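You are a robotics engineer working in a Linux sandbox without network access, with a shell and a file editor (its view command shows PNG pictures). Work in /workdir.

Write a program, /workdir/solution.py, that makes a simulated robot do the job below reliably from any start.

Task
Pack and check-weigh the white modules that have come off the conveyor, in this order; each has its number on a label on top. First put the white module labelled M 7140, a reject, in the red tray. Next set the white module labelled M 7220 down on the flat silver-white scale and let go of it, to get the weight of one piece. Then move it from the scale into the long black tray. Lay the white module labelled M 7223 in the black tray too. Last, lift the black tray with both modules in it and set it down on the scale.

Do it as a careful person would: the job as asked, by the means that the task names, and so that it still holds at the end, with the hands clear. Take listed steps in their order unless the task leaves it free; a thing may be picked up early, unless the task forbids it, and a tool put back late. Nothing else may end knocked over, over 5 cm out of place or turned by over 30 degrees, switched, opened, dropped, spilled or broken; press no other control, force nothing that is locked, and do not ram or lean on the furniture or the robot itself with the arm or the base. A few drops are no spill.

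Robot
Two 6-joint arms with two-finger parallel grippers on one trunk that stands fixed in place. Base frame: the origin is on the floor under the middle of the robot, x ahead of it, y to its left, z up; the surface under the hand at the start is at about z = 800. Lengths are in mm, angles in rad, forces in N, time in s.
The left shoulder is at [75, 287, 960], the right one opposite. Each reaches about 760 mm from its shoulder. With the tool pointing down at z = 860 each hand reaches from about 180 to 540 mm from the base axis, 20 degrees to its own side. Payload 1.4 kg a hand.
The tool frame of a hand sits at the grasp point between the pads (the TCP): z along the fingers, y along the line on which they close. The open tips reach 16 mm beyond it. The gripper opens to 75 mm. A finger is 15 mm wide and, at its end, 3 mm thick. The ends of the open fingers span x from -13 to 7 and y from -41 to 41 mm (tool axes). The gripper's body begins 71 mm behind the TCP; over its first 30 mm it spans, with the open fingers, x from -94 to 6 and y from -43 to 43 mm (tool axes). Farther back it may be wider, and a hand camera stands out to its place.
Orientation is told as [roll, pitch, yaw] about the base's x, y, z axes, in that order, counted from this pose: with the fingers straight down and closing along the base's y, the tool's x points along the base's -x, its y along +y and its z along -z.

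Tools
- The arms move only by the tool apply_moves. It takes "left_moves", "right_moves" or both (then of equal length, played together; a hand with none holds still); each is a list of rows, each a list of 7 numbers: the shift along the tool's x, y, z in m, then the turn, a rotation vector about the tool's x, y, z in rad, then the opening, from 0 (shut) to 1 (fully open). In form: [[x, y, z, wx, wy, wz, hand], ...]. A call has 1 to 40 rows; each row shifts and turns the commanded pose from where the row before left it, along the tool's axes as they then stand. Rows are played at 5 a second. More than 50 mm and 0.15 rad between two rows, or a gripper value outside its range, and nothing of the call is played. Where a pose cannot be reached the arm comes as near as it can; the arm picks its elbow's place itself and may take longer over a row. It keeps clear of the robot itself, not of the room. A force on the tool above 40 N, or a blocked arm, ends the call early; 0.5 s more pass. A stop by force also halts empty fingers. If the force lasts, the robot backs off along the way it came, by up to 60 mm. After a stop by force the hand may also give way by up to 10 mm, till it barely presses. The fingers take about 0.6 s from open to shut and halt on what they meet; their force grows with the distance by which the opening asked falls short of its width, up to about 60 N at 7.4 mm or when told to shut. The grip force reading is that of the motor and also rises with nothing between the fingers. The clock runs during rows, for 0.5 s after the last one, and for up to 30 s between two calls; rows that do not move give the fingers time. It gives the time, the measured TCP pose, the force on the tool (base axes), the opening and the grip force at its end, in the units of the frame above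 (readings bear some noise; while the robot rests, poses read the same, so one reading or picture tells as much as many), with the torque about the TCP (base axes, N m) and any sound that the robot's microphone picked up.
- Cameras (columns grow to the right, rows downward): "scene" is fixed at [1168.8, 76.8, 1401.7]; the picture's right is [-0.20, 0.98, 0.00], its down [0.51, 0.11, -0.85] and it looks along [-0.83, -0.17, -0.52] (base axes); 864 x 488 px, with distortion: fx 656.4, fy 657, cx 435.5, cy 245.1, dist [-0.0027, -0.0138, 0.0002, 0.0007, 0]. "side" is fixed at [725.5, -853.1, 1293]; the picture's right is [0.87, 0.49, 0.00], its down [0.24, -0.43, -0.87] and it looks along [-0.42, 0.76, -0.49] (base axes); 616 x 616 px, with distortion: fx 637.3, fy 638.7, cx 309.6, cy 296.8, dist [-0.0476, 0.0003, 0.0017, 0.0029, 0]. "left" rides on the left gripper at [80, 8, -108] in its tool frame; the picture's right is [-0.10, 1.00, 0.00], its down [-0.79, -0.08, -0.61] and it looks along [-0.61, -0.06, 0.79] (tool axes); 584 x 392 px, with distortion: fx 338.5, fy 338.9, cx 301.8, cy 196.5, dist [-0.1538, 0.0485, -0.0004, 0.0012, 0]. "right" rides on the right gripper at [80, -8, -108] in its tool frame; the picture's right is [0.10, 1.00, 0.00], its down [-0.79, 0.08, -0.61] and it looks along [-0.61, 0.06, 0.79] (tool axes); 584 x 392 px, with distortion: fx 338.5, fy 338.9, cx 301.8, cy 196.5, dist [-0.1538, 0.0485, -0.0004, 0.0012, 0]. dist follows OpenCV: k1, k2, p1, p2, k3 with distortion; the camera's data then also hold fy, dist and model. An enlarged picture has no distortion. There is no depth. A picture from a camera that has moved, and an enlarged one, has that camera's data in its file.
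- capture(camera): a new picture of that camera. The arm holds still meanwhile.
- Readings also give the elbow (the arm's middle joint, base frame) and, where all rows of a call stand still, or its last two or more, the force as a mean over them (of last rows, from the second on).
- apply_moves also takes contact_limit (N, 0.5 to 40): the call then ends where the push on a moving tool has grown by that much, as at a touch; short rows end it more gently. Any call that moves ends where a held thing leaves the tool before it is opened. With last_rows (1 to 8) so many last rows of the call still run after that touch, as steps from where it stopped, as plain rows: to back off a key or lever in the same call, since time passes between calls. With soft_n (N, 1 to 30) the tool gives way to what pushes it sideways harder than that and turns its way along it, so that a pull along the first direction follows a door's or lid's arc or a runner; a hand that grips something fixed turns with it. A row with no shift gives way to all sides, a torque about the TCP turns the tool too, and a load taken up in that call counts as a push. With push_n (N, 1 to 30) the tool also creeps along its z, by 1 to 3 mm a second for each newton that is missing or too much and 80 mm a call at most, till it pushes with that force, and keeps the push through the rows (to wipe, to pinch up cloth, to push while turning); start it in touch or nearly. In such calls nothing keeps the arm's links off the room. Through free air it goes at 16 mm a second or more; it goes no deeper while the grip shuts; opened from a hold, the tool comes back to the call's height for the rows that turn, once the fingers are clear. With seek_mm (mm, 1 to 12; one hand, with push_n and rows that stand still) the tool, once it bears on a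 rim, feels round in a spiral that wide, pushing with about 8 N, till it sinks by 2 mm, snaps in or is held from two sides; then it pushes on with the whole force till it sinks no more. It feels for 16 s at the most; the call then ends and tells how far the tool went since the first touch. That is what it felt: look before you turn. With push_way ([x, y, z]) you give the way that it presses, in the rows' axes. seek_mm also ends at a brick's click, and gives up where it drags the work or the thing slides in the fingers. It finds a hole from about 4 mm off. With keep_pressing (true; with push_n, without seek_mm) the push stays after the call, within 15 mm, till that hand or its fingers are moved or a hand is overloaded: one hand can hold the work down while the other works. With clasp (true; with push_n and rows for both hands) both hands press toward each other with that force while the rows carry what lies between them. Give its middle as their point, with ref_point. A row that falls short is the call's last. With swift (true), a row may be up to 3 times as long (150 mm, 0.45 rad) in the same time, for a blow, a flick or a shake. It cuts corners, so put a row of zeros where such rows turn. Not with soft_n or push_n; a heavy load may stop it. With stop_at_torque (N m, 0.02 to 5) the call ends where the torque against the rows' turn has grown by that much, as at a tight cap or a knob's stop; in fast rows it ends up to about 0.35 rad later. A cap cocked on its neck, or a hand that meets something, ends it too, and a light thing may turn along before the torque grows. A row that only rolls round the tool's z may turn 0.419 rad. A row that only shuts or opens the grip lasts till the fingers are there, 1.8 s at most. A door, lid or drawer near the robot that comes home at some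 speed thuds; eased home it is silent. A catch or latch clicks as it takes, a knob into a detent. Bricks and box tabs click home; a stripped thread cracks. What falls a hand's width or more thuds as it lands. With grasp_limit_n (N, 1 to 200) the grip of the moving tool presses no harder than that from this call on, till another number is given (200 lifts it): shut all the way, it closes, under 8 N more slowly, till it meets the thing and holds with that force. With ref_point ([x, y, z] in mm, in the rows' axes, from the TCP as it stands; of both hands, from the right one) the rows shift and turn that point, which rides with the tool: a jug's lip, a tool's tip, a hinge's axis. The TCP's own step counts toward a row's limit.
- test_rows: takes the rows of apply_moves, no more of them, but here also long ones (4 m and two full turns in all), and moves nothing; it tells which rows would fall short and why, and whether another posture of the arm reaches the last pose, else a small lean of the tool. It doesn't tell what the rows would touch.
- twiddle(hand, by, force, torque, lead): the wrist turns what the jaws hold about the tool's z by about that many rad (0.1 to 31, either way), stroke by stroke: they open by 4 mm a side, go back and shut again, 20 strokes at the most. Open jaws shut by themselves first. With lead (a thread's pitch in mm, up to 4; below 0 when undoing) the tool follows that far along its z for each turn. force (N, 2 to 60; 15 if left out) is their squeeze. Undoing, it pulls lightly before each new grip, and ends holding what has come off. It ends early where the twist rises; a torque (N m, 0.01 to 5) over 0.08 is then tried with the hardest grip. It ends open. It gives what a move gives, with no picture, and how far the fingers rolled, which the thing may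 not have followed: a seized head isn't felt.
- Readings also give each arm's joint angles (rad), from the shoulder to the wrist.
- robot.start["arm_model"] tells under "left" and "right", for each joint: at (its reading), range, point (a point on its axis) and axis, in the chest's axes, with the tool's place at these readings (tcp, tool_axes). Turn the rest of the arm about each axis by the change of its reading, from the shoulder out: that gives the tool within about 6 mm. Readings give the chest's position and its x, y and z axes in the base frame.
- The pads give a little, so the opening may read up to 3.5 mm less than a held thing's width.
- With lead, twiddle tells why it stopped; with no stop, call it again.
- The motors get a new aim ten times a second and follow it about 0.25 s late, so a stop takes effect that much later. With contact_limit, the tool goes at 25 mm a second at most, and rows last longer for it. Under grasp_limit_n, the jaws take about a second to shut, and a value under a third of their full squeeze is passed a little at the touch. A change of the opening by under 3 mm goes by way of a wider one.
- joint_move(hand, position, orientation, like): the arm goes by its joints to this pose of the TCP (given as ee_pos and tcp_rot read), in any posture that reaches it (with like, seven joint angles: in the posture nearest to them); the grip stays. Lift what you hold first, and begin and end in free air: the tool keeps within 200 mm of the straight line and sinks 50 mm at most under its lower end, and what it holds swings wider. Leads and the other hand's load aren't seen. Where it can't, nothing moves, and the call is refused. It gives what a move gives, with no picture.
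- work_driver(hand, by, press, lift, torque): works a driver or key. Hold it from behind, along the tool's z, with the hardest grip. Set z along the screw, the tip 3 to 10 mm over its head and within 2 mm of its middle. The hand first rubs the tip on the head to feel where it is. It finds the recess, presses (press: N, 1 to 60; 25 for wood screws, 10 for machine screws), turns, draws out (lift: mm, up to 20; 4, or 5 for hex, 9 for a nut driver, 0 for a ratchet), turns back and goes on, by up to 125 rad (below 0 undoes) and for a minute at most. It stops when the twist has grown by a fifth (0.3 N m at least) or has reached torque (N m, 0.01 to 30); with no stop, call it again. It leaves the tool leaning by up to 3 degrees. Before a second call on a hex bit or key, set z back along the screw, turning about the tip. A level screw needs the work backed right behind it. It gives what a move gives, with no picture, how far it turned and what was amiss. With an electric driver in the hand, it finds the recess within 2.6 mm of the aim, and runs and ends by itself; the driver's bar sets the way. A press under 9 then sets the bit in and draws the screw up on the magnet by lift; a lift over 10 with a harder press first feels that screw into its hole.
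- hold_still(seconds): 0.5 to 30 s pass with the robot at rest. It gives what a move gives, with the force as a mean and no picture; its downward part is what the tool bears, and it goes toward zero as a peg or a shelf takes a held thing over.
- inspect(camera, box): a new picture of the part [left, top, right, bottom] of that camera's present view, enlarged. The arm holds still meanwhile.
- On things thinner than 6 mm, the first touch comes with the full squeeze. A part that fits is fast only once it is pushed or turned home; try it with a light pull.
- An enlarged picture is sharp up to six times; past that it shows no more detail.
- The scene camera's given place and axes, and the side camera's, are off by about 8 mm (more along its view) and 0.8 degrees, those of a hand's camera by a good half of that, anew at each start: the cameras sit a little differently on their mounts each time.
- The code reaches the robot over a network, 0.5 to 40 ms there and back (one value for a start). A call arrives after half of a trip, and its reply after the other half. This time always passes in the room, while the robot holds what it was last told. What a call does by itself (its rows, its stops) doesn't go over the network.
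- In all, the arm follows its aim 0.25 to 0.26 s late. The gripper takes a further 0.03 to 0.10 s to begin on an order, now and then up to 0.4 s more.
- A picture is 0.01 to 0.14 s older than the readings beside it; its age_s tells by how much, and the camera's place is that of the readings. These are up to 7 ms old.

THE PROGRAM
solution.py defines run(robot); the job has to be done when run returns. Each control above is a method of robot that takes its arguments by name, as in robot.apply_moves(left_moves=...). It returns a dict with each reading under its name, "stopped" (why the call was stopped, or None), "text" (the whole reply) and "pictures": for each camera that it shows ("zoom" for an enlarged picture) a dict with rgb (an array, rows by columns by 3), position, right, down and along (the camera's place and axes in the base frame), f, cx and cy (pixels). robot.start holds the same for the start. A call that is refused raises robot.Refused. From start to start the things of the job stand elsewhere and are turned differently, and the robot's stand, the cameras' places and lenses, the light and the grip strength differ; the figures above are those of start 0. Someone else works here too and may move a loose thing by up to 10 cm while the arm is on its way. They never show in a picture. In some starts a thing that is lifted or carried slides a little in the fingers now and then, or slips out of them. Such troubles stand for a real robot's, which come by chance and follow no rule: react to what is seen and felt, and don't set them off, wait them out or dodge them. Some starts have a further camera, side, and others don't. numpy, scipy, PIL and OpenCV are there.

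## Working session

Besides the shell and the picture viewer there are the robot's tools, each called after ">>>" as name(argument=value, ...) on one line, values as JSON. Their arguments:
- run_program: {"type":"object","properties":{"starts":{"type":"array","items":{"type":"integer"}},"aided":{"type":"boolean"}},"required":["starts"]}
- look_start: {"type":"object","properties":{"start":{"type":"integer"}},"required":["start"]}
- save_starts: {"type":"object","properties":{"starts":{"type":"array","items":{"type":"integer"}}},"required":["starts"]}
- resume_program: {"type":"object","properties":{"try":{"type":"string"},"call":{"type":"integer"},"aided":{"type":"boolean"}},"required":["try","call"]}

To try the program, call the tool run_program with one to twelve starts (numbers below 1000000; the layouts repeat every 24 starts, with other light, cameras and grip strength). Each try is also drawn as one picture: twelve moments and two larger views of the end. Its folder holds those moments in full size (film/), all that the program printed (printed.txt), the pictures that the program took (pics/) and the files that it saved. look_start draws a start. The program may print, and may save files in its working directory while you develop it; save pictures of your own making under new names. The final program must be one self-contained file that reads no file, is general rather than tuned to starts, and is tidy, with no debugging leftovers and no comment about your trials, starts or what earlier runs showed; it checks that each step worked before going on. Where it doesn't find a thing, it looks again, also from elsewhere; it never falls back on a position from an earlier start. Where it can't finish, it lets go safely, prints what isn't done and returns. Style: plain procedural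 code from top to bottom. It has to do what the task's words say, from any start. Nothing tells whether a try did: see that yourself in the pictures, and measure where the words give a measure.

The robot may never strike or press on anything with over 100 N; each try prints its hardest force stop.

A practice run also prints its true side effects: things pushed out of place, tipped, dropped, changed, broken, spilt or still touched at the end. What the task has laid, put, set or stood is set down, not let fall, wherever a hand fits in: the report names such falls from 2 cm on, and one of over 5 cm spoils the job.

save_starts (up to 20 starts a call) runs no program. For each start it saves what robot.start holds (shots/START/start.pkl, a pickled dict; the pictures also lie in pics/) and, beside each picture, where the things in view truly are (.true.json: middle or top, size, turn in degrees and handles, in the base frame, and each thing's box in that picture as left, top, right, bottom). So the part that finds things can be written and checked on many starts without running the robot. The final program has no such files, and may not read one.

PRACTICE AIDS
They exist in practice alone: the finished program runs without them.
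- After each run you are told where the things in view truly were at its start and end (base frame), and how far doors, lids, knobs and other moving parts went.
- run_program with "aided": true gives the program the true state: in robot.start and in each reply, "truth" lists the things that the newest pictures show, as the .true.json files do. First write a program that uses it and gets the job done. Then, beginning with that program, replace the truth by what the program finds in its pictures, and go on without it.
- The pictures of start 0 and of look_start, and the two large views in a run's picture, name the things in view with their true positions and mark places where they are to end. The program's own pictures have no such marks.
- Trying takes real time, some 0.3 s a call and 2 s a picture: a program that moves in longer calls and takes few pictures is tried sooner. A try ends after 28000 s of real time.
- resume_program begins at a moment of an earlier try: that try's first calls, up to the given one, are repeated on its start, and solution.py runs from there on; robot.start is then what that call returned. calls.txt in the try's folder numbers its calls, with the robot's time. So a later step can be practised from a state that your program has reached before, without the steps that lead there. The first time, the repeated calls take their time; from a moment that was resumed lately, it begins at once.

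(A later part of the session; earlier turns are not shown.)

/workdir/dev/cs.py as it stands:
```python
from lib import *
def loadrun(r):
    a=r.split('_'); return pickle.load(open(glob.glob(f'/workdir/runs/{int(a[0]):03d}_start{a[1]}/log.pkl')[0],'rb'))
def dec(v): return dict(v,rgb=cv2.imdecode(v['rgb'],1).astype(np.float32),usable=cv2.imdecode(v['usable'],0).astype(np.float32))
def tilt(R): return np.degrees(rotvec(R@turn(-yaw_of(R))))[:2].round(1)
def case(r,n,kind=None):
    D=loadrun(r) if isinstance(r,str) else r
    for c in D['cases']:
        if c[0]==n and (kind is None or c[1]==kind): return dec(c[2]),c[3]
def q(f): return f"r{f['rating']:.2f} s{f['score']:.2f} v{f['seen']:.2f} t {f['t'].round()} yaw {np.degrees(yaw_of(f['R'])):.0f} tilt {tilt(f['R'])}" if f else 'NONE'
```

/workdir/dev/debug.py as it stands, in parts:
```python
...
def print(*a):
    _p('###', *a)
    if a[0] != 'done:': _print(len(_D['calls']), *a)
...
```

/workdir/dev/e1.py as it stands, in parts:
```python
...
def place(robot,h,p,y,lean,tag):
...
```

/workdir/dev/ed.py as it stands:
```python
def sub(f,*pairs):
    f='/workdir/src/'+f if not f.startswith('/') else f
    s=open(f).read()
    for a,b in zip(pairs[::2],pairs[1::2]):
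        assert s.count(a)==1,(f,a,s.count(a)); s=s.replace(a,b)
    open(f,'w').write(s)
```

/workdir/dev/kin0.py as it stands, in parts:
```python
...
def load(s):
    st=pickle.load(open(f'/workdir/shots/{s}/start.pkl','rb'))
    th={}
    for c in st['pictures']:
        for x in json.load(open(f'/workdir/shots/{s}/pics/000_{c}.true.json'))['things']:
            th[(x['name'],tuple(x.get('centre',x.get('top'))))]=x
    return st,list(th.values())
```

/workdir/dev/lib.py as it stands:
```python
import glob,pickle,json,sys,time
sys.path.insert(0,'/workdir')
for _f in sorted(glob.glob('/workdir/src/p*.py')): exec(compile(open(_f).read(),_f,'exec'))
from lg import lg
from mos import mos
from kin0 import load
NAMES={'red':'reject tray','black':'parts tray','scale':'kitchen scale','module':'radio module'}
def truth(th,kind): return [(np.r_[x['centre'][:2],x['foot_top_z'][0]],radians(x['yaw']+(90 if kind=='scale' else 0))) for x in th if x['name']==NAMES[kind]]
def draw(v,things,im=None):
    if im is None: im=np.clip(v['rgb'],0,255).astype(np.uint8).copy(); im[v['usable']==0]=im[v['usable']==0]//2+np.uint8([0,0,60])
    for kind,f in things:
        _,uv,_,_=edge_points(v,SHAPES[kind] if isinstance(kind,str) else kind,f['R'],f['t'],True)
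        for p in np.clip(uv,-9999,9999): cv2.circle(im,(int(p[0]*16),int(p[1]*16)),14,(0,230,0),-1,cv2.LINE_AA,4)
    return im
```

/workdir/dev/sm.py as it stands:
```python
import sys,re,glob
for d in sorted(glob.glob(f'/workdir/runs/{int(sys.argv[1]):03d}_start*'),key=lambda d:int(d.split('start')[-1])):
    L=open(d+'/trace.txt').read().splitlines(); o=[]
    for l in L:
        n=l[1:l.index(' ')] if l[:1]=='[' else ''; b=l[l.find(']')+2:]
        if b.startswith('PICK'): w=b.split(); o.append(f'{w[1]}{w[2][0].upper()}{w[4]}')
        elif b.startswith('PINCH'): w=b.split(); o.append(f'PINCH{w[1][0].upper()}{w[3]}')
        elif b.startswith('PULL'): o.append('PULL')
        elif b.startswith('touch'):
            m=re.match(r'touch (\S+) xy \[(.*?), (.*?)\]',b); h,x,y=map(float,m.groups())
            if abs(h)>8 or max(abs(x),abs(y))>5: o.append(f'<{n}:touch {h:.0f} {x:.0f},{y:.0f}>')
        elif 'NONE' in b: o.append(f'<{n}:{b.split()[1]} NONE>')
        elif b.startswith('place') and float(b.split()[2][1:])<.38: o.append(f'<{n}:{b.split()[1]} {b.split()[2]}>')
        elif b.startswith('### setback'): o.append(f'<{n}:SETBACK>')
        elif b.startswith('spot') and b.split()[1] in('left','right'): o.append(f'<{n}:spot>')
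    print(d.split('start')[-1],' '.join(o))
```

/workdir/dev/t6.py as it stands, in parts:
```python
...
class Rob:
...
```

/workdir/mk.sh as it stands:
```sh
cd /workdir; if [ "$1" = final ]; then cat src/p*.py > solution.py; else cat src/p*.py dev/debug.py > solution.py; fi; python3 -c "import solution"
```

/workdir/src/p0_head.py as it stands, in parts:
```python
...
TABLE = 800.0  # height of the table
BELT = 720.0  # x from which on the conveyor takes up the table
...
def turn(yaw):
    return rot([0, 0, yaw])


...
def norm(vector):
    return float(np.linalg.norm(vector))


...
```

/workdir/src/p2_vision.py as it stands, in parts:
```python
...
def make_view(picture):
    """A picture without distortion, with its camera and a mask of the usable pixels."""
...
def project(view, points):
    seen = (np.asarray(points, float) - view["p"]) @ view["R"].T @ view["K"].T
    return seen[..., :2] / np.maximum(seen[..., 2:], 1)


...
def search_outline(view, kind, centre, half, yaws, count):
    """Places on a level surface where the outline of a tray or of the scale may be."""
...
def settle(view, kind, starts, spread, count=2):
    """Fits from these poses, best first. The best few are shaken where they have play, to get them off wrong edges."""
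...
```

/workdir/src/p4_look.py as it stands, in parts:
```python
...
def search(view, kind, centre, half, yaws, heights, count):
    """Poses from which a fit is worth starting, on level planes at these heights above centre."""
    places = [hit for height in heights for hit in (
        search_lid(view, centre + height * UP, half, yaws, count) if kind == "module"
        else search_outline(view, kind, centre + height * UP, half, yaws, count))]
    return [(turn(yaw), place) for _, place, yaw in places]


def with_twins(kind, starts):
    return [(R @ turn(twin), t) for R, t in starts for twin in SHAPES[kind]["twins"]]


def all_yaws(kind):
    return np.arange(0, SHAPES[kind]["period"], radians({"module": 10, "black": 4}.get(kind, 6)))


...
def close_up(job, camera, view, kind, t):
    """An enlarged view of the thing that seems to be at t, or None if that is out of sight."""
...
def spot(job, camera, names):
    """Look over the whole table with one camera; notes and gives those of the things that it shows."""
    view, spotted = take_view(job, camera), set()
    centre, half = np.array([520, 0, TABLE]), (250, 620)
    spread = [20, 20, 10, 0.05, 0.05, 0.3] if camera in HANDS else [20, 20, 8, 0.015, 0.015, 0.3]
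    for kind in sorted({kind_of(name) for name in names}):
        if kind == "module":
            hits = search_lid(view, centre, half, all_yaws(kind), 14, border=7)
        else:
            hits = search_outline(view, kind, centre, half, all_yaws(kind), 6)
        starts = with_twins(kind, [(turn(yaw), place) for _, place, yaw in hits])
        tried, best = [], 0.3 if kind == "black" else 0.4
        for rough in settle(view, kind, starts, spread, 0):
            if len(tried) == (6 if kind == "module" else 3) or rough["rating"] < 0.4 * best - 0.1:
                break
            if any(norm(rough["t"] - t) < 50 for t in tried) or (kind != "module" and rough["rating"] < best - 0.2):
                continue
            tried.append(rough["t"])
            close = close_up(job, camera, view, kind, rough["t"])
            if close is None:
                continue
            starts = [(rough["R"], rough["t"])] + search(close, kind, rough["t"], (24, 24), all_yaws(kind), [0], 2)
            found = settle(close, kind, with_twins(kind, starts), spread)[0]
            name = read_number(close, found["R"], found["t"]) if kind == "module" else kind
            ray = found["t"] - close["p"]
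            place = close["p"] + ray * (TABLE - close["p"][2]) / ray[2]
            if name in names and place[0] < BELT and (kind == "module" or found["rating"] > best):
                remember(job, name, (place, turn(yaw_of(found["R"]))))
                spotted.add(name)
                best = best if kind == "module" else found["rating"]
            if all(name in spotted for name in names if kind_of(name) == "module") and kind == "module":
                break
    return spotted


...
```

```bash
cd /workdir/dev; python3 - <<'EOF'
from cs import *
for r in '9_2 9_4 9_5 9_7 9_8 9_9 9_10 9_11 8_1 8_3 8_6'.split():
  D=loadrun(r)
  for kind in ('red','scale'):
    T=truth(D['start']['truth'],kind)
    if not T: continue
    T=T[0]
    for n,(name,k,q_) in enumerate(D['calls'][:14]):
        if name=='inspect':
            p=dict(q_['pictures']['zoom']); p['rgb']=cv2.imdecode(np.frombuffer(p['rgb'],np.uint8),1); V=make_view(p)
            c=project(V,T[0]); 
            if norm(c-np.array(V['rgb'].shape[1::-1])/2)>130: continue
            starts=with_twins(kind,search(V,kind,T[0],(40,40),all_yaws(kind),[0],2))
            f=settle(V,kind,starts,[20,20,8,.015,.015,.3])[0]
            print(r,n,kind,q(f),V['rgb'].shape); break
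import t6
for s,kind in ((0,'black'),(32,'black'),(5,'red'),(7,'red')):
    st,th=load(s); v=make_view(st['pictures']['scene']); T=truth(th,kind)[0]
    hits=search_outline(v,kind,np.array([520,0,800.]),(250,620),all_yaws(kind),6)
    F=settle(v,kind,with_twins(kind,[(turn(y),p) for _,p,y in hits]),[20,20,8,.015,.015,.3],0)
    print(s,kind,T[0]); [print('   ',q(f)) for f in F[:5]]
    job=SimpleNamespace(robot=t6.Rob(st)); c=close_up(job,'scene',v,kind,T[0])
    print('  close',q(settle(c,kind,[(turn(T[1]),T[0])]+search(c,kind,T[0],(24,24),all_yaws(kind),[0],2),[20,20,8,.015,.015,.3])[0]))
EOF
```

```text
9_2 8 red r0.80 s0.80 v1.00 t [ 580. -269.  805.] yaw 90 tilt [ 0.7 -0.2] (486, 864, 3)
9_2 9 scale r0.59 s0.62 v0.82 t [488. 307. 796.] yaw -0 tilt [0.2 0.1] (486, 864, 3)
9_4 8 scale r0.88 s0.88 v1.00 t [519. 460. 814.] yaw 0 tilt [0.7 0.4] (486, 864, 3)
9_5 8 red r0.58 s0.58 v1.00 t [ 533. -369.  808.] yaw 16 tilt [-0.3  0.8] (486, 864, 3)
9_5 9 scale r0.87 s0.87 v1.00 t [499. 283. 795.] yaw 0 tilt [-0.1 -0.2] (486, 864, 3)
9_7 8 red r0.67 s0.67 v1.00 t [ 527. -167.  823.] yaw 90 tilt [0.5 0.1] (486, 864, 3)
9_7 9 scale r0.90 s0.90 v1.00 t [431. 408. 805.] yaw 0 tilt [ 0.  -0.2] (486, 864, 3)
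9_8 8 red r0.72 s0.72 v1.00 t [ 536. -354.  815.] yaw 124 tilt [-0.3 -0.3] (486, 864, 3)
9_8 9 scale r0.43 s0.55 v0.84 t [472. 287. 792.] yaw -1 tilt [ 0.3 -0. ] (486, 864, 3)
9_9 7 red r0.51 s0.51 v1.00 t [ 545. -307.  806.] yaw 82 tilt [0.2 0.3] (486, 864, 3)
9_9 8 scale r0.87 s0.87 v1.00 t [465. 286. 798.] yaw -0 tilt [-0.   0.4] (486, 864, 3)
9_10 7 red r0.76 s0.76 v1.00 t [ 496. -310.  820.] yaw 68 tilt [ 0.2 -0.3] (486, 864, 3)
9_10 8 scale r0.89 s0.89 v1.00 t [464. 342. 804.] yaw -0 tilt [ 0.6 -0.2] (486, 864, 3)
9_11 7 red r0.58 s0.58 v1.00 t [ 496. -305.  786.] yaw 94 tilt [0.4 0. ] (486, 864, 3)
9_11 8 scale r0.76 s0.76 v1.00 t [437. 329. 805.] yaw 1 tilt [0.  0.4] (486, 864, 3)
8_1 7 red r0.71 s0.71 v1.00 t [ 561. -359.  815.] yaw 104 tilt [ 0.1 -0. ] (486, 864, 3)
8_1 8 scale r0.82 s0.86 v1.00 t [476. 224. 789.] yaw -0 tilt [-0.4 -0.1] (486, 864, 3)
8_3 8 scale r0.88 s0.88 v1.00 t [513. 309. 792.] yaw 0 tilt [-0.3  0.5] (486, 864, 3)
8_6 7 red r0.58 s0.58 v1.00 t [ 518. -392.  808.] yaw -1 tilt [0.4 0.6] (486, 864, 3)
8_6 8 scale r0.84 s0.87 v1.00 t [490. 230. 801.] yaw -0 tilt [ 0.5 -0.2] (486, 864, 3)
0 black [566. -34. 800.]
    r0.46 s0.76 v0.41 t [742.  14. 800.] yaw 89 tilt [-0.  0.]
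    r0.46 s0.76 v0.41 t [742.  14. 800.] yaw 89 tilt [-0.  0.]
    r0.38 s0.70 v0.43 t [741. -15. 800.] yaw 89 tilt [-0.  0.]
    r0.38 s0.70 v0.43 t [741. -15. 800.] yaw 89 tilt [-0.  0.]
    r0.31 s0.47 v1.00 t [581. -28. 807.] yaw 100 tilt [-0.2 -0. ]
  close r0.29 s0.42 v1.00 t [581. -28. 808.] yaw 100 tilt [-0.1 -0.1]
32 black [619.  22. 800.]
    r0.36 s0.47 v0.96 t [598.  21. 799.] yaw 66 tilt [0.1 0. ]
    r0.36 s0.47 v0.96 t [598.  21. 799.] yaw 66 tilt [0.1 0. ]
    r0.34 s0.56 v0.64 t [739. -72. 800.] yaw 89 tilt [-0.  0.]
    r0.34 s0.56 v0.64 t [739. -72. 800.] yaw 89 tilt [-0.  0.]
    r0.33 s0.55 v0.69 t [ 739. -101.  799.] yaw 89 tilt [-0.1  0.1]
  close r0.33 s0.42 v0.95 t [616.  29. 814.] yaw 66 tilt [-0.3  0.3]
5 red [ 527. -367.  800.]
    r0.62 s0.62 v1.00 t [ 532. -366.  808.] yaw 16 tilt [-0.1  0.3]
    r0.60 s0.60 v1.00 t [ 529. -366.  805.] yaw 16 tilt [-0.2  0.4]
    r0.58 s0.58 v1.00 t [ 525. -365.  802.] yaw 16 tilt [-0.2  0.5]
    r0.52 s0.52 v1.00 t [ 508. -371.  791.] yaw 105 tilt [-0.1 -0. ]
    r0.51 s0.51 v1.00 t [ 524. -366.  792.] yaw 106 tilt [-0.1 -0. ]
  close r0.37 s0.37 v1.00 t [ 532. -370.  807.] yaw 15 tilt [-0.1  0.7]
7 red [ 510. -153.  800.]
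    r0.58 s0.58 v1.00 t [ 505. -159.  796.] yaw -180 tilt [ 0.  -0.2]
    r0.58 s0.58 v1.00 t [ 506. -160.  798.] yaw -180 tilt [ 0.  -0.3]
    r0.57 s0.57 v1.00 t [ 506. -160.  798.] yaw -180 tilt [ 0.  -0.3]
    r0.55 s0.55 v1.00 t [ 520. -162.  813.] yaw 90 tilt [0.3 0.4]
    r0.42 s0.42 v1.00 t [ 513. -158.  803.] yaw 91 tilt [0.  0.2]
  close r0.42 s0.42 v1.00 t [ 522. -164.  818.] yaw -90 tilt [0.6 0.5]
```

```bash
cd /workdir/dev; python3 - <<'EOF'
from ed import sub
sub('p4_look.py','tried, best = [], 0.3 if kind == "black" else 0.4','tried, best = [], 0.4 if kind in ("module", "scale") else 0.3',
'''        starts = with_twins(kind, [(turn(yaw), place) for _, place, yaw in hits])
''','''        starts = with_twins(kind, [(turn(yaw), place) for _, place, yaw in hits if place[0] < BELT])
''','centre, half = np.array([520, 0, TABLE]), (250, 620)','centre, half = np.array([490, 0, TABLE]), (BELT - 490, 620)',
'for _, place, yaw in hits if place[0] < BELT])','for _, place, yaw in hits])',
'if name in names and place[0] < BELT and (kind','if name in names and (kind')
EOF
sed -n '/^def spot/,/^def find/p' ../src/p4_look.py | head -20; python3 t6.py black; cd ..; sh mk.sh
```

```text
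def spot(job, camera, names):
    """Look over the whole table with one camera; notes and gives those of the things that it shows."""
    view, spotted = take_view(job, camera), set()
    centre, half = np.array([490, 0, TABLE]), (BELT - 490, 620)
    spread = [20, 20, 10, 0.05, 0.05, 0.3] if camera in HANDS else [20, 20, 8, 0.015, 0.015, 0.3]
    for kind in sorted({kind_of(name) for name in names}):
        if kind == "module":
            hits = search_lid(view, centre, half, all_yaws(kind), 14, border=7)
        else:
            hits = search_outline(view, kind, centre, half, all_yaws(kind), 6)
        starts = with_twins(kind, [(turn(yaw), place) for _, place, yaw in hits])
        tried, best = [], 0.4 if kind in ("module", "scale") else 0.3
        for rough in settle(view, kind, starts, spread, 0):
            if len(tried) == (6 if kind == "module" else 3) or rough["rating"] < 0.4 * best - 0.1:
                break
            if any(norm(rough["t"] - t) < 50 for t in tried) or (kind != "module" and rough["rating"] < best - 0.2):
                continue
            tried.append(rough["t"])
            close = close_up(job, camera, view, kind, rough["t"])
            if close is None:
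0 scene black missing
13 scene black err [-17.  42.   0.] 0
32 scene black missing
34 scene black err [-45.  -4.   0.] -0
9 side black missing
10 side black missing
23 side black missing
25 side black missing
33 side black err [ 56. 281.   0.] 0
```

>>> run_program(starts=[4,10,13,14,16,19,21,23], aided=true)

```text
start 4: the program ran to its end; ended at 372 s after 247 calls; force stops 0; side effects: none; picture: runs/012_start4/film.png
truly, at the start (base frame, mm): radio module middle [436.0, -144.0, 815.0], turned -114.0 degrees; red reject tray top [632.0, -96.0, 804.0], turned -91.0 degrees; radio module middle [463.0, 213.0, 815.0], turned -104.0 degrees; kitchen scale pan top [548.0, 443.0, 818.0], turned -90.0 degrees; black parts tray top [630.0, 143.0, 804.0], turned -90.0 degrees; radio module middle [480.0, 93.0, 815.0], turned 0.0 degrees; parts tray middle [630.0, 143.0, 811.0], turned -90.0 degrees; kitchen scale tare button middle [444.0, 388.0, 819.0], slid to -0.0 (shut 0.0, open 2.0); kitchen scale middle [530.0, 443.0, 809.0], turned -90.0 degrees
truly, at the end (base frame, mm): radio module middle [628.0, -95.0, 819.0], turned 178.0 degrees; red reject tray top [632.0, -96.0, 804.0], turned -91.0 degrees; radio module middle [551.0, 525.0, 837.0], turned -179.0 degrees; kitchen scale pan top [548.0, 443.0, 818.0], turned -90.0 degrees; black parts tray top [557.0, 451.0, 822.0], turned -90.0 degrees; radio module middle [561.0, 367.0, 837.0], turned 2.0 degrees; parts tray middle [557.0, 451.0, 829.0], turned -90.0 degrees; kitchen scale tare button middle [444.0, 388.0, 819.0], slid to -0.0 (shut 0.0, open 2.0); kitchen scale middle [530.0, 443.0, 809.0], turned -90.0 degrees
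truly, parts that move: kitchen scale tare button slides from 0 (shut) to 2 (open) mm: -0 at the start, -0 to -0 on the way, -0 at the end; firmware button slides from 0 (shut) to 4 (open) mm: -0 at the start, -0 to -0 on the way, -0 at the end; belt start button slides from 0 (shut) to 4 (open) mm: -0 at the start, -0 to -0 on the way, -0 at the end; belt direction switch turns from -25 (shut) to 25 (open) degrees: -25 at the start, -25 to -25 on the way, -25 at the end; belt stop button slides from 0 (shut) to 4 (open) mm: -0 at the start, -0 to -0 on the way, -0 at the end; main switch turns from 0 (shut) to 90 (open) degrees: 90 at the start, 90 to 90 on the way, 90 at the end; belt speed dial turns from 0 (shut) to 180 (open) degrees: 90 at the start, 90 to 90 on the way, 90 at the end; reset button slides from 0 (shut) to 4 (open) mm: -0 at the start, -0 to -0 on the way, -0 at the end
147 setback: module M 7223 was not where it had been
247 END t 372.2 cpu 41

start 10: the program ran to its end; ended at 336 s after 216 calls; force stops 0; side effects: none; picture: runs/012_start10/film.png
truly, at the start (base frame, mm): radio module middle [399.0, -170.0, 815.0], turned 0.0 degrees; red reject tray top [462.0, -314.0, 804.0], turned -112.0 degrees; radio module middle [383.0, 150.0, 815.0], turned 107.0 degrees; kitchen scale pan top [467.0, 330.0, 818.0], turned -90.0 degrees; black parts tray top [616.0, 31.0, 804.0], turned 40.0 degrees; radio module middle [414.0, 5.0, 815.0], turned 92.0 degrees; parts tray middle [616.0, 31.0, 811.0], turned 40.0 degrees; kitchen scale tare button middle [363.0, 275.0, 819.0], slid to -0.0 (shut 0.0, open 2.0); reject tray middle [462.0, -314.0, 812.0], turned -112.0 degrees; kitchen scale middle [449.0, 330.0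, 809.0], turned -90.0 degrees; belt direction switch middle [678.0, 300.0, 886.0], turned to -25.0 degrees (shut -25.0, open 25.0)
truly, at the end (base frame, mm): radio module middle [460.0, -314.0, 819.0], turned -22.0 degrees; red reject tray top [462.0, -314.0, 804.0], turned -112.0 degrees; radio module middle [475.0, 240.0, 837.0], turned -179.0 degrees; kitchen scale pan top [467.0, 330.0, 818.0], turned -90.0 degrees; black parts tray top [478.0, 316.0, 822.0], turned 90.0 degrees; radio module middle [468.0, 393.0, 837.0], turned -178.0 degrees; parts tray middle [478.0, 316.0, 829.0], turned 90.0 degrees; kitchen scale tare button middle [363.0, 275.0, 819.0], slid to -0.0 (shut 0.0, open 2.0); kitchen scale middle [449.0, 330.0, 809.0], turned -90.0 degrees; reject tray middle [462.0, -314.0, 812.0], turned -112.0 degrees; belt direction switch middle [678.0, 300.0, 886.0], turned to -25.0 degrees (shut -25.0, open 25.0)
truly, parts that move: kitchen scale tare button slides from 0 (shut) to 2 (open) mm: -0 at the start, -0 to -0 on the way, -0 at the end; belt direction switch turns from -25 (shut) to 25 (open) degrees: -25 at the start, -25 to -25 on the way, -25 at the end; firmware button slides from 0 (shut) to 4 (open) mm: -0 at the start, -0 to -0 on the way, -0 at the end; test button slides from 0 (shut) to 4 (open) mm: -0 at the start, -0 to -0 on the way, -0 at the end; belt stop button slides from 0 (shut) to 4 (open) mm: -0 at the start, -0 to -0 on the way, -0 at the end; belt start button slides from 0 (shut) to 4 (open) mm: -0 at the start, -0 to -0 on the way, -0 at the end; main switch turns from 0 (shut) to 90 (open) degrees: 90 at the start, 90 to 90 on the way, 90 at the end; shuttle switch turns from -25 (shut) to 25 (open) degrees: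 -25 at the start, -25 to -25 on the way, -25 at the end
216 END t 335.6 cpu 36

start 13: the program ran to its end; ended at 530 s after 321 calls; force stops 0; side effects: none; picture: runs/012_start13/film.png
truly, at the start (base frame, mm): radio module middle [418.0, -253.0, 815.0], turned 163.0 degrees; red reject tray top [453.0, -412.0, 804.0], turned -156.0 degrees; radio module middle [428.0, 42.0, 815.0], turned 156.0 degrees; kitchen scale pan top [498.0, 230.0, 818.0], turned -90.0 degrees; black parts tray top [634.0, -90.0, 804.0], turned 81.0 degrees; radio module middle [456.0, -115.0, 815.0], turned 95.0 degrees; parts tray middle [634.0, -90.0, 811.0], turned 81.0 degrees; kitchen scale tare button middle [394.0, 175.0, 819.0], slid to -0.0 (shut 0.0, open 2.0); reject tray middle [453.0, -412.0, 812.0], turned -156.0 degrees; kitchen scale middle [480.0, 230.0, 809.0], turned -90.0 degrees
truly, at the end (base frame, mm): radio module middle [451.0, -413.0, 819.0], turned -156.0 degrees; red reject tray top [453.0, -412.0, 804.0], turned -156.0 degrees; radio module middle [510.0, 301.0, 837.0], turned 174.0 degrees; kitchen scale pan top [498.0, 230.0, 818.0], turned -90.0 degrees; black parts tray top [508.0, 224.0, 822.0], turned 90.0 degrees; radio module middle [510.0, 149.0, 837.0], turned -2.0 degrees; parts tray middle [508.0, 224.0, 829.0], turned 90.0 degrees; reject tray middle [453.0, -412.0, 812.0], turned -156.0 degrees; kitchen scale tare button middle [394.0, 175.0, 819.0], slid to -0.0 (shut 0.0, open 2.0); kitchen scale middle [480.0, 230.0, 809.0], turned -90.0 degrees
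truly, parts that move: kitchen scale tare button slides from 0 (shut) to 2 (open) mm: -0 at the start, -0 to -0 on the way, -0 at the end; firmware button slides from 0 (shut) to 4 (open) mm: -0 at the start, -0 to -0 on the way, -0 at the end; test button slides from 0 (shut) to 4 (open) mm: -0 at the start, -0 to -0 on the way, -0 at the end; belt start button slides from 0 (shut) to 4 (open) mm: -0 at the start, -0 to -0 on the way, -0 at the end; belt stop button slides from 0 (shut) to 4 (open) mm: -0 at the start, -0 to -0 on the way, -0 at the end; belt direction switch turns from -25 (shut) to 25 (open) degrees: -25 at the start, -25 to -25 on the way, -25 at the end; main switch turns from 0 (shut) to 90 (open) degrees: 90 at the start, 90 to 90 on the way, 90 at the end; belt speed dial turns from 0 (shut) to 180 (open) degrees: 90 at the start, 90 to 90 on the way, 90 at the end
58 setback: no hand can take module M 7220 to the scale
114 setback: the scale was not where it had been
321 END t 530.1 cpu 56

start 14: the program ran to its end; ended at 379 s after 230 calls; force stops 0; side effects: none; picture: runs/012_start14/film.png
truly, at the start (base frame, mm): radio module middle [476.0, -76.0, 815.0], turned -75.0 degrees; red reject tray top [524.0, -294.0, 804.0], turned -128.0 degrees; radio module middle [505.0, 209.0, 815.0], turned 95.0 degrees; kitchen scale pan top [548.0, 379.0, 818.0], turned -90.0 degrees; black parts tray top [630.0, 79.0, 804.0], turned -90.0 degrees; radio module middle [483.0, 63.0, 815.0], turned -121.0 degrees; parts tray middle [630.0, 79.0, 811.0], turned -90.0 degrees; kitchen scale tare button middle [444.0, 324.0, 819.0], slid to -0.0 (shut 0.0, open 2.0); reject tray middle [524.0, -294.0, 812.0], turned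 -128.0 degrees; kitchen scale middle [530.0, 379.0, 809.0], turned -90.0 degrees
truly, at the end (base frame, mm): radio module middle [523.0, -294.0, 819.0], turned 141.0 degrees; red reject tray top [524.0, -294.0, 804.0], turned -128.0 degrees; radio module middle [550.0, 452.0, 837.0], turned 180.0 degrees; kitchen scale pan top [548.0, 379.0, 818.0], turned -90.0 degrees; black parts tray top [554.0, 377.0, 822.0], turned -90.0 degrees; radio module middle [552.0, 302.0, 837.0], turned 179.0 degrees; parts tray middle [554.0, 377.0, 829.0], turned -90.0 degrees; kitchen scale tare button middle [444.0, 324.0, 819.0], slid to -0.0 (shut 0.0, open 2.0); kitchen scale middle [530.0, 379.0, 809.0], turned -90.0 degrees; reject tray middle [524.0, -294.0, 812.0], turned -128.0 degrees
truly, parts that move: kitchen scale tare button slides from 0 (shut) to 2 (open) mm: -0 at the start, -0 to -0 on the way, -0 at the end; firmware button slides from 0 (shut) to 4 (open) mm: -0 at the start, -0 to -0 on the way, -0 at the end; test button slides from 0 (shut) to 4 (open) mm: -0 at the start, -0 to -0 on the way, -0 at the end; belt direction switch turns from -25 (shut) to 25 (open) degrees: -25 at the start, -25 to -25 on the way, -25 at the end; belt stop button slides from 0 (shut) to 4 (open) mm: -0 at the start, -0 to -0 on the way, -0 at the end; belt start button slides from 0 (shut) to 4 (open) mm: -0 at the start, -0 to -0 on the way, -0 at the end; main switch turns from 0 (shut) to 90 (open) degrees: 90 at the start, 90 to 90 on the way, 90 at the end; shuttle switch turns from -25 (shut) to 25 (open) degrees: -25 at the start, -25 to -25 on the way, -25 at the end
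230 END t 379.3 cpu 35

start 16: the program ran to its end; ended at 467 s after 277 calls; force stops 0; side effects: none; picture: runs/012_start16/film.png
truly, at the start (base frame, mm): radio module middle [411.0, -259.0, 815.0], turned 164.0 degrees; red reject tray top [557.0, -402.0, 804.0], turned 11.0 degrees; radio module middle [425.0, 29.0, 815.0], turned -77.0 degrees; kitchen scale pan top [498.0, 265.0, 818.0], turned -90.0 degrees; black parts tray top [596.0, -73.0, 804.0], turned -105.0 degrees; radio module middle [425.0, -101.0, 815.0], turned -85.0 degrees; parts tray middle [596.0, -73.0, 811.0], turned -105.0 degrees; kitchen scale tare button middle [394.0, 210.0, 819.0], slid to -0.0 (shut 0.0, open 2.0); reject tray middle [557.0, -402.0, 812.0], turned 11.0 degrees; kitchen scale middle [480.0, 265.0, 809.0], turned -90.0 degrees; firmware button middle [685.0, -395.0, 833.0], slid to -0.0 (shut 0.0, open 4.0)
truly, at the end (base frame, mm): radio module middle [553.0, -403.0, 819.0], turned -169.0 degrees; red reject tray top [557.0, -402.0, 804.0], turned 11.0 degrees; radio module middle [511.0, 327.0, 837.0], turned 0.0 degrees; kitchen scale pan top [498.0, 265.0, 818.0], turned -90.0 degrees; black parts tray top [512.0, 255.0, 822.0], turned -90.0 degrees; radio module middle [501.0, 171.0, 837.0], turned 179.0 degrees; parts tray middle [512.0, 255.0, 829.0], turned -90.0 degrees; kitchen scale tare button middle [394.0, 210.0, 819.0], slid to -0.0 (shut 0.0, open 2.0); kitchen scale middle [480.0, 265.0, 809.0], turned -90.0 degrees; reject tray middle [557.0, -402.0, 812.0], turned 11.0 degrees; belt direction switch middle [678.0, 300.0, 886.0], turned to -25.0 degrees (shut -25.0, open 25.0)
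truly, parts that move: kitchen scale tare button slides from 0 (shut) to 2 (open) mm: -0 at the start, -0 to -0 on the way, -0 at the end; firmware button slides from 0 (shut) to 4 (open) mm: -0 at the start, -0 to -0 on the way, -0 at the end; test button slides from 0 (shut) to 4 (open) mm: -0 at the start, -0 to -0 on the way, -0 at the end; lid a lever turns from -25 (shut) to 25 (open) degrees: 25 at the start, 25 to 25 on the way, 25 at the end; belt direction switch turns from -25 (shut) to 25 (open) degrees: -25 at the start, -25 to -25 on the way, -25 at the end; lid b lever turns from -25 (shut) to 25 (open) degrees: 25 at the start, 25 to 25 on the way, 25 at the end; belt stop button slides from 0 (shut) to 4 (open) mm: -0 at the start, -0 to -0 on the way, -0 at the end; belt start button slides from 0 (shut) to 4 (open) mm: -0 at the start, -0 to -0 on the way, -0 at the end
93 setback: the black tray was not where it had been
160 setback: module M 7223 was not where it had been
277 END t 466.7 cpu 49

start 19: the program ran to its end; ended at 481 s after 295 calls; force stops 0; side effects: none; picture: runs/012_start19/film.png
truly, at the start (base frame, mm): radio module middle [406.0, -417.0, 815.0], turned -66.0 degrees; red reject tray top [556.0, -413.0, 804.0], turned -8.0 degrees; radio module middle [432.0, -20.0, 815.0], turned -157.0 degrees; kitchen scale pan top [498.0, 157.0, 818.0], turned -90.0 degrees; black parts tray top [577.0, -133.0, 804.0], turned -90.0 degrees; radio module middle [432.0, -144.0, 815.0], turned -20.0 degrees; parts tray middle [577.0, -133.0, 811.0], turned -90.0 degrees; kitchen scale tare button middle [394.0, 102.0, 819.0], slid to -0.0 (shut 0.0, open 2.0); kitchen scale middle [480.0, 157.0, 809.0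], turned -90.0 degrees; reject tray middle [556.0, -413.0, 812.0], turned -8.0 degrees
truly, at the end (base frame, mm): radio module middle [553.0, -411.0, 819.0], turned -8.0 degrees; red reject tray top [556.0, -413.0, 804.0], turned -8.0 degrees; radio module middle [497.0, 224.0, 837.0], turned 180.0 degrees; kitchen scale pan top [498.0, 157.0, 818.0], turned -90.0 degrees; black parts tray top [509.0, 153.0, 822.0], turned -90.0 degrees; radio module middle [496.0, 60.0, 837.0], turned 0.0 degrees; parts tray middle [509.0, 153.0, 829.0], turned -90.0 degrees; kitchen scale tare button middle [394.0, 102.0, 819.0], slid to -0.0 (shut 0.0, open 2.0); reject tray middle [556.0, -413.0, 812.0], turned -8.0 degrees; kitchen scale middle [480.0, 157.0, 809.0], turned -90.0 degrees
truly, parts that move: kitchen scale tare button slides from 0 (shut) to 2 (open) mm: -0 at the start, -0 to -0 on the way, -0 at the end; firmware button slides from 0 (shut) to 4 (open) mm: -0 at the start, -0 to -0 on the way, -0 at the end; test button slides from 0 (shut) to 4 (open) mm: -0 at the start, -0 to -0 on the way, -0 at the end; lid a lever turns from -25 (shut) to 25 (open) degrees: 25 at the start, 25 to 25 on the way, 25 at the end; belt direction switch turns from -25 (shut) to 25 (open) degrees: -25 at the start, -25 to -25 on the way, -25 at the end; belt stop button slides from 0 (shut) to 4 (open) mm: -0 at the start, -0 to -0 on the way, -0 at the end; belt start button slides from 0 (shut) to 4 (open) mm: -0 at the start, -0 to -0 on the way, -0 at the end; shuttle switch turns from -25 (shut) to 25 (open) degrees: -25 at the start, -25 to -25 on the way, -25 at the end
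211 setback: the black tray was not where it had been
219 setback: the black tray was not where it had been
232 setback: the black tray was not where it had been
295 END t 480.7 cpu 51

start 21: the program ran to its end; ended at 358 s after 230 calls; force stops 0; side effects: none; picture: runs/012_start21/film.png
truly, at the start (base frame, mm): radio module middle [484.0, -90.0, 815.0], turned -96.0 degrees; red reject tray top [593.0, -180.0, 804.0], turned 96.0 degrees; radio module middle [464.0, 206.0, 815.0], turned 105.0 degrees; kitchen scale pan top [548.0, 427.0, 818.0], turned -90.0 degrees; black parts tray top [651.0, 140.0, 804.0], turned 93.0 degrees; radio module middle [501.0, 69.0, 815.0], turned -81.0 degrees; parts tray middle [651.0, 140.0, 811.0], turned 93.0 degrees; kitchen scale tare button middle [444.0, 372.0, 819.0], slid to -0.0 (shut 0.0, open 2.0); kitchen scale middle [530.0, 427.0, 809.0], turned -90.0 degrees; belt direction switch middle [728.0, 350.0, 886.0], turned to -25.0 degrees (shut -25.0, open 25.0); reject tray middle [593.0, -180.0, 812.0], turned 96.0 degrees
truly, at the end (base frame, mm): radio module middle [592.0, -182.0, 819.0], turned -175.0 degrees; red reject tray top [593.0, -180.0, 804.0], turned 96.0 degrees; radio module middle [543.0, 507.0, 837.0], turned -179.0 degrees; kitchen scale pan top [548.0, 427.0, 818.0], turned -90.0 degrees; black parts tray top [556.0, 431.0, 822.0], turned 90.0 degrees; radio module middle [543.0, 350.0, 837.0], turned 0.0 degrees; parts tray middle [556.0, 431.0, 829.0], turned 90.0 degrees; kitchen scale tare button middle [444.0, 372.0, 819.0], slid to -0.0 (shut 0.0, open 2.0); kitchen scale middle [530.0, 427.0, 809.0], turned -90.0 degrees; reject tray middle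 [593.0, -180.0, 812.0], turned 96.0 degrees
truly, parts that move: kitchen scale tare button slides from 0 (shut) to 2 (open) mm: -0 at the start, -0 to -0 on the way, -0 at the end; belt direction switch turns from -25 (shut) to 25 (open) degrees: -25 at the start, -25 to -25 on the way, -25 at the end; firmware button slides from 0 (shut) to 4 (open) mm: -0 at the start, -0 to -0 on the way, -0 at the end; belt stop button slides from 0 (shut) to 4 (open) mm: -0 at the start, -0 to -0 on the way, -0 at the end; belt start button slides from 0 (shut) to 4 (open) mm: -0 at the start, -0 to -0 on the way, -0 at the end; main switch turns from 0 (shut) to 90 (open) degrees: 90 at the start, 90 to 90 on the way, 90 at the end; shuttle switch turns from -25 (shut) to 25 (open) degrees: -25 at the start, -25 to -25 on the way, -25 at the end; reset button slides from 0 (shut) to 4 (open) mm: -0 at the start, -0 to -0 on the way, -0 at the end
230 END t 358.0 cpu 33

start 23: the program ran to its end; ended at 350 s after 217 calls; force stops 0; side effects: none; picture: runs/012_start23/film.png
truly, at the start (base frame, mm): radio module middle [411.0, -343.0, 815.0], turned -164.0 degrees; red reject tray top [560.0, -305.0, 804.0], turned -90.0 degrees; radio module middle [430.0, 76.0, 815.0], turned -113.0 degrees; kitchen scale pan top [498.0, 255.0, 818.0], turned -90.0 degrees; black parts tray top [589.0, -60.0, 804.0], turned -102.0 degrees; radio module middle [407.0, -70.0, 815.0], turned 135.0 degrees; parts tray middle [589.0, -60.0, 811.0], turned -102.0 degrees; kitchen scale tare button middle [394.0, 200.0, 819.0], slid to -0.0 (shut 0.0, open 2.0); kitchen scale middle [480.0, 255.0, 809.0], turned -90.0 degrees; reject tray middle [560.0,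 -305.0, 812.0], turned -90.0 degrees
truly, at the end (base frame, mm): radio module middle [557.0, -306.0, 819.0], turned -180.0 degrees; red reject tray top [560.0, -305.0, 804.0], turned -90.0 degrees; radio module middle [498.0, 339.0, 837.0], turned 4.0 degrees; kitchen scale pan top [498.0, 255.0, 818.0], turned -90.0 degrees; black parts tray top [510.0, 258.0, 822.0], turned -89.0 degrees; radio module middle [506.0, 194.0, 837.0], turned -177.0 degrees; parts tray middle [510.0, 258.0, 829.0], turned -89.0 degrees; kitchen scale tare button middle [394.0, 200.0, 819.0], slid to -0.0 (shut 0.0, open 2.0); kitchen scale middle [480.0, 255.0, 809.0], turned -90.0 degrees; reject tray middle [560.0, -305.0, 812.0], turned -90.0 degrees; belt direction switch middle [678.0, 350.0, 886.0], turned to -25.0 degrees (shut -25.0, open 25.0)
truly, parts that move: kitchen scale tare button slides from 0 (shut) to 2 (open) mm: -0 at the start, -0 to -0 on the way, -0 at the end; belt direction switch turns from -25 (shut) to 25 (open) degrees: -25 at the start, -25 to -25 on the way, -25 at the end; firmware button slides from 0 (shut) to 4 (open) mm: -0 at the start, -0 to -0 on the way, -0 at the end; test button slides from 0 (shut) to 4 (open) mm: -0 at the start, -0 to -0 on the way, -0 at the end; lid a lever turns from -25 (shut) to 25 (open) degrees: 25 at the start, 25 to 25 on the way, 25 at the end; belt stop button slides from 0 (shut) to 4 (open) mm: -0 at the start, -0 to -0 on the way, -0 at the end; belt start button slides from 0 (shut) to 4 (open) mm: -0 at the start, -0 to -0 on the way, -0 at the end; shuttle switch turns from -25 (shut) to 25 (open) degrees: -25 at the start, -25 to -25 on the way, -25 at the end
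217 END t 350.4 cpu 32
```

```bash
cd /workdir/dev; python3 sm.py 12; cat > tr.sh <<'EOF'
# tr.sh RUN_START from to
f=$(printf "/workdir/runs/%03d_start%s/trace.txt" ${1%_*} ${1#*_}); awk -v a=$2 -v b=$3 '{n=substr($1,2)+0; if(n>=a&&n<=b) print}' $f | sed 's/ t=[0-9]*//' | cut -c1-120
EOF
sh tr.sh 12_13 44 122
```

```text
4 7140R35 <41:touch -8 6,2> 7220L15 7220L25 7223L35 <142:7223 NONE> <147:SETBACK> 7223L35 <173:black r0.31> <186:touch 4 8,-2> PINCHL12 <232:touch 3 7,5>
10 7140R0 7220L0 7220L30 7223L45 <153:black r0.31> PINCHL21 <176:black r0.34> <196:scale r0.30> <203:touch 2 6,1>
13 7140R0 <44:touch -8 1,0> <58:SETBACK> <62:scale r0.37> <65:scale r0.36> 7220L0 <90:scale r0.36> <104:touch -26 0,1> <108:scale r0.35> <111:scale NONE> <114:SETBACK> 7220L5 7220L45 <182:black r0.28> <190:touch 2 6,-3> 7223R30 <239:touch -2 8,1> PULL PINCHL21 <300:scale r0.37> <308:touch 4 7,0>
14 7140R15 <46:touch -8 3,-1> 7220L15 7220L30 7223R45 <151:black r0.30> <157:black r0.36> <168:touch -1 8,3> <172:black r0.36> PINCHL21
16 7140R15 7220L5 <72:scale r0.27> <76:scale r0.29> <82:touch 9 -1,-1> <90:black NONE> <93:SETBACK> 7220L40 <137:touch -5 9,-4> <141:black r0.37> 7223R25 <155:7223 NONE> <160:SETBACK> 7223R25 <181:black r0.28> PULL <220:touch -10 1,1> PINCHL17 <261:touch -4 10,-1>
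19 7140R15 7220L20 7220L45 <106:black r0.28> <119:touch -6 6,-3> <123:black r0.32> 7223R15 <147:black r0.33> <150:black r0.29> PINCHR26 <197:scale NONE> <201:touch 10 1,3> <207:black NONE> <211:SETBACK> <216:black NONE> <219:SETBACK> <223:black NONE> <232:spot> <232:SETBACK> PINCHL12 <283:touch -2 6,0>
21 7140R25 <50:touch -9 6,1> 7220L15 7220L30 7223L40 <164:black r0.27> PINCHL12 <216:touch 4 7,4>
23 7140R10 <42:touch -8 3,0> 7220L5 7220L35 <120:touch 1 6,-3> 7223R25 <145:black r0.28> <148:black r0.31> <161:black r0.31> PINCHL26 <175:black r0.29> <181:black r0.35> <204:touch 5 9,1>
[44] touch -8.3 xy [1, 0] F [-0.8, -0.9, 1.7]
[44]    -> 7140 [452, -413, 803] -156 err [1, 1, -1]
[48] module 7140 r0.84 s0.84 v1.00 tilt [0.5, -1.2]
[48]    -> 7140 [453, -411, 804] -156 err [2, 2, 0]
[48] place red r0.74 s0.88 v0.57 tilt [0.3, -0.7] shift [1, 1, 2]
[48]    -> red [452, -412, 809] -156 err [-1, 0, 9]
[48] ### done: put M 7140 in the red tray
[52] place scale r0.43 s0.72 v0.38 tilt [0.5, -1.1] shift [11, -73, -22]
[52]    -> scale [442, 183, 779] 84 err [-38, -47, -21]
[55] place scale r0.38 s0.59 v0.48 tilt [-1.8, -1.5] shift [50, 11, 40]
[55]    -> scale [488, 198, 815] 85 err [8, -32, 15]
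[58] place scale r0.44 s0.77 v0.33 tilt [0.9, 0.6] shift [-14, 19, 43]
[58]    -> scale [476, 216, 859] 85 err [-4, -14, 59]
[58] ### setback: no hand can take module M 7220 to the scale
[62] place scale r0.37 s0.56 v0.56 tilt [-1.2, -1.5] shift [-27, -36, -11]
[62]    -> scale [446, 182, 846] 85 err [-34, -48, 46]
[65] place scale r0.36 s0.59 v0.48 tilt [-0.4, 0.0] shift [-5, -11, -2]
[65]    -> scale [441, 172, 845] 85 err [-39, -58, 45]
[65] PICK 7220 left lean 0 [0, 0, 22]
[69] module 7220 r0.82 s0.84 v0.94 tilt [0.2, 1.1]
[69]    -> 7220 [424, 32, 797] 151 err [-4, -10, -3]
[72] module 7220 r0.80 s0.80 v1.00 tilt [-1.3, 1.3]
[72]    -> 7220 [428, 35, 799] 150 err [0, -7, -1]
[75] module 7220 r0.83 s0.83 v1.00 tilt [-0.2, -0.1]
[75]    -> 7220 [430, 37, 798] 151 err [2, -5, -2]
[78] module 7220 r0.83 s0.83 v1.00 tilt [-0.1, 0.0]
[78]    -> 7220 [430, 37, 798] 151 err [2, -5, -2]
[80] hold 7220 61.5 tool in thing [-1.2, -0.3, 23.7]
[84] seat [-0.9, -0.1, 23.7] lean 0.2 w 61.5 z 866.2
[87] seat [0.5, 0.4, 28.5] lean 11.4 w 61.4 z 918.2
[87] place scale r0.40 s0.76 v0.25 tilt [0.1, -0.0] shift [32, 33, 2]
[87]    -> scale [473, 205, 847] 85 err [-7, -25, 47]
[90] seat [0.6, 0.4, 28.3] lean 11.5 w 61.4 z 930.0
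[90] place scale r0.36 s0.76 v0.26 tilt [0.4, -0.0] shift [0, 3, 5]
[90]    -> scale [473, 208, 852] 85 err [-7, -22, 52]
[93] seat [0.6, 0.6, 28.9] lean 11.3 w 61.4 z 929.0
[93] place scale r0.38 s0.81 v0.25 tilt [0.3, -0.1] shift [2, 0, 0]
[93]    -> scale [475, 208, 852] 85 err [-5, -22, 52]
[104] touch -25.6 xy [0, 1] F [-0.8, -0.1, 0.5]
[104]    -> 7220 [477, 227, 818] 85 err [3, -9, -23]
[108] module 7220 r0.64 s0.64 v1.00 tilt [0.1, 1.6]
[108]    -> 7220 [473, 229, 814] 90 err [-3, -7, -4]
[108] place scale r0.35 s0.59 v0.37 tilt [-0.0, 0.1] shift [0, -11, 6]
[111] place scale NONE shift None
[114]    -> scale [462, 276, 800] 0 err [-18, 46, 0]
[114] spot scene ['scale']
[114] ### setback: the scale was not where it had been
[118] place scale r0.65 s0.72 v0.70 tilt [0.4, 1.1] shift [15, -56, -6]
[118]    -> scale [479, 219, 796] -5 err [-1, -11, -4]
[121] place scale r0.64 s0.74 v0.60 tilt [-0.3, -0.1] shift [3, -1, 0]
[121]    -> scale [482, 219, 796] -5 err [2, -11, -4]
[121] PICK 7220 left lean 5 [0, 0, 22]
```

```bash
cd /workdir/dev; sh tr.sh 12_16 1 10;  sh tr.sh 12_16 84 100; echo;  sh tr.sh 12_16 146 166; echo; sh tr.sh 12_19 185 245
```

```text
[4]    -> black [600, -54, 800] 76 err [4, 19, 0]
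[5]    -> 7223 [432, -83, 800] -85 err [7, 18, 0]
[6]    -> 7220 [430, 47, 800] -77 err [5, 18, 0]
[7]    -> 7140 [421, -240, 800] 164 err [10, 19, 0]
[8]    -> red [566, -381, 800] 12 err [9, 21, 0]
[9]    -> scale [480, 284, 800] 0 err [0, 19, 0]
[9] spot scene ['7140', '7220', '7223', 'black', 'red', 'scale']
[9] ### done: find the modules, the trays and the scale
[86] module 7220 r0.64 s0.65 v0.95 tilt [-0.4, 2.4]
[86]    -> 7220 [488, 267, 809] 4 err [-1, 2, -9]
[86] place scale r0.41 s0.70 v0.37 tilt [1.0, 0.7] shift [-4, 0, 1]
[86]    -> scale [470, 265, 795] 2 err [-10, 0, -5]
[87] ### done: weigh M 7220
[90] place black NONE shift None
[93]    -> black [600, -54, 800] 76 err [4, 19, 0]
[93] spot scene ['black']
[93] ### setback: the black tray was not where it had been
[97] place black r0.50 s0.59 v0.84 tilt [4.7, 10.4] shift [-55, 6, 1]
[97]    -> black [566, -58, 829] 78 err [-30, 15, 29]
[100] place black r0.68 s0.68 v0.94 tilt [-1.9, -6.6] shift [50, -1, -17]
[100]    -> black [601, -55, 791] 76 err [5, 18, -9]

[149] place black r0.67 s0.72 v0.81 tilt [-1.0, 0.3] shift [-11, -17, 7]
[149]    -> black [591, -68, 802] 78 err [-5, 5, 2]
[149] PICK 7223 right lean 25 [0, 0, 22]
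[152] module 7223 r0.81 s0.84 v0.88 tilt [1.8, -0.8]
[152]    -> 7223 [426, -98, 798] -82 err [1, 3, -2]
[155] module 7223 NONE
[160]    -> 7223 [436, -174, 800] -85 err [9, 18, 0]
[160] spot scene ['7223']
[160] ### setback: module M 7223 was not where it had been
[164] place black r0.67 s0.73 v0.84 tilt [-1.6, 0.7] shift [-3, -4, -4]
[164]    -> black [590, -68, 801] 78 err [-6, 5, 1]
[164] PICK 7223 right lean 25 [0, 0, 22]

[185] touch 5.1 xy [4, 1] F [0.0, -0.3, 2.5]
[186] hold black 3.9 tool in thing [-8.8, 64.7, 26.5]
[190] seat [-8.8, 64.7, 26.5] lean 25.7 w 3.8 z 872.7
[197] seat [-8.8, 64.7, 26.5] lean 25.7 w 3.8 z 866.6
[197] place scale NONE shift None
[201] touch 10.5 xy [1, 3] F [4.5, 3.7, -2.3]
[201]    -> black [501, 159, 818] 90 err [-11, 10, 0]
[207] place black NONE shift None
[210]    -> black [519, 131, 800] 96 err [2, -19, -18]
[211] spot scene ['black']
[211] ### setback: the black tray was not where it had been
[216] place black NONE shift None
[219]    -> black [496, 112, 800] 96 err [-21, -38, -18]
[219] spot side ['black']
[219] ### setback: the black tray was not where it had been
[223] place black NONE shift None
[232]    -> black [532, 133, 800] 96 err [15, -17, -18]
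[232] spot left ['black']
[232] ### setback: the black tray was not where it had been
[236] place black r0.71 s0.72 v0.83 tilt [-2.3, -0.5] shift [-18, 15, 20]
[236]    -> black [513, 153, 820] 95 err [-4, 3, 2]
[239] module 7220 r0.84 s0.86 v0.90 tilt [-0.6, 0.4]
[239]    -> 7220 [498, 221, 820] -175 err [0, 2, -2]
[239] place black r0.74 s0.76 v0.63 tilt [0.1, -0.2] shift [1, 0, 1]
[239]    -> black [514, 153, 821] 96 err [-3, 3, 3]
[243] module 7223 r0.82 s0.92 v0.68 tilt [1.1, 0.3]
[243]    -> 7223 [516, 63, 817] 5 err [-1, 6, -5]
[243] place black r0.60 s0.73 v0.45 tilt [0.3, -0.1] shift [-2, 2, -1]
[243]    -> black [512, 154, 820] 95 err [-5, 4, 2]
```

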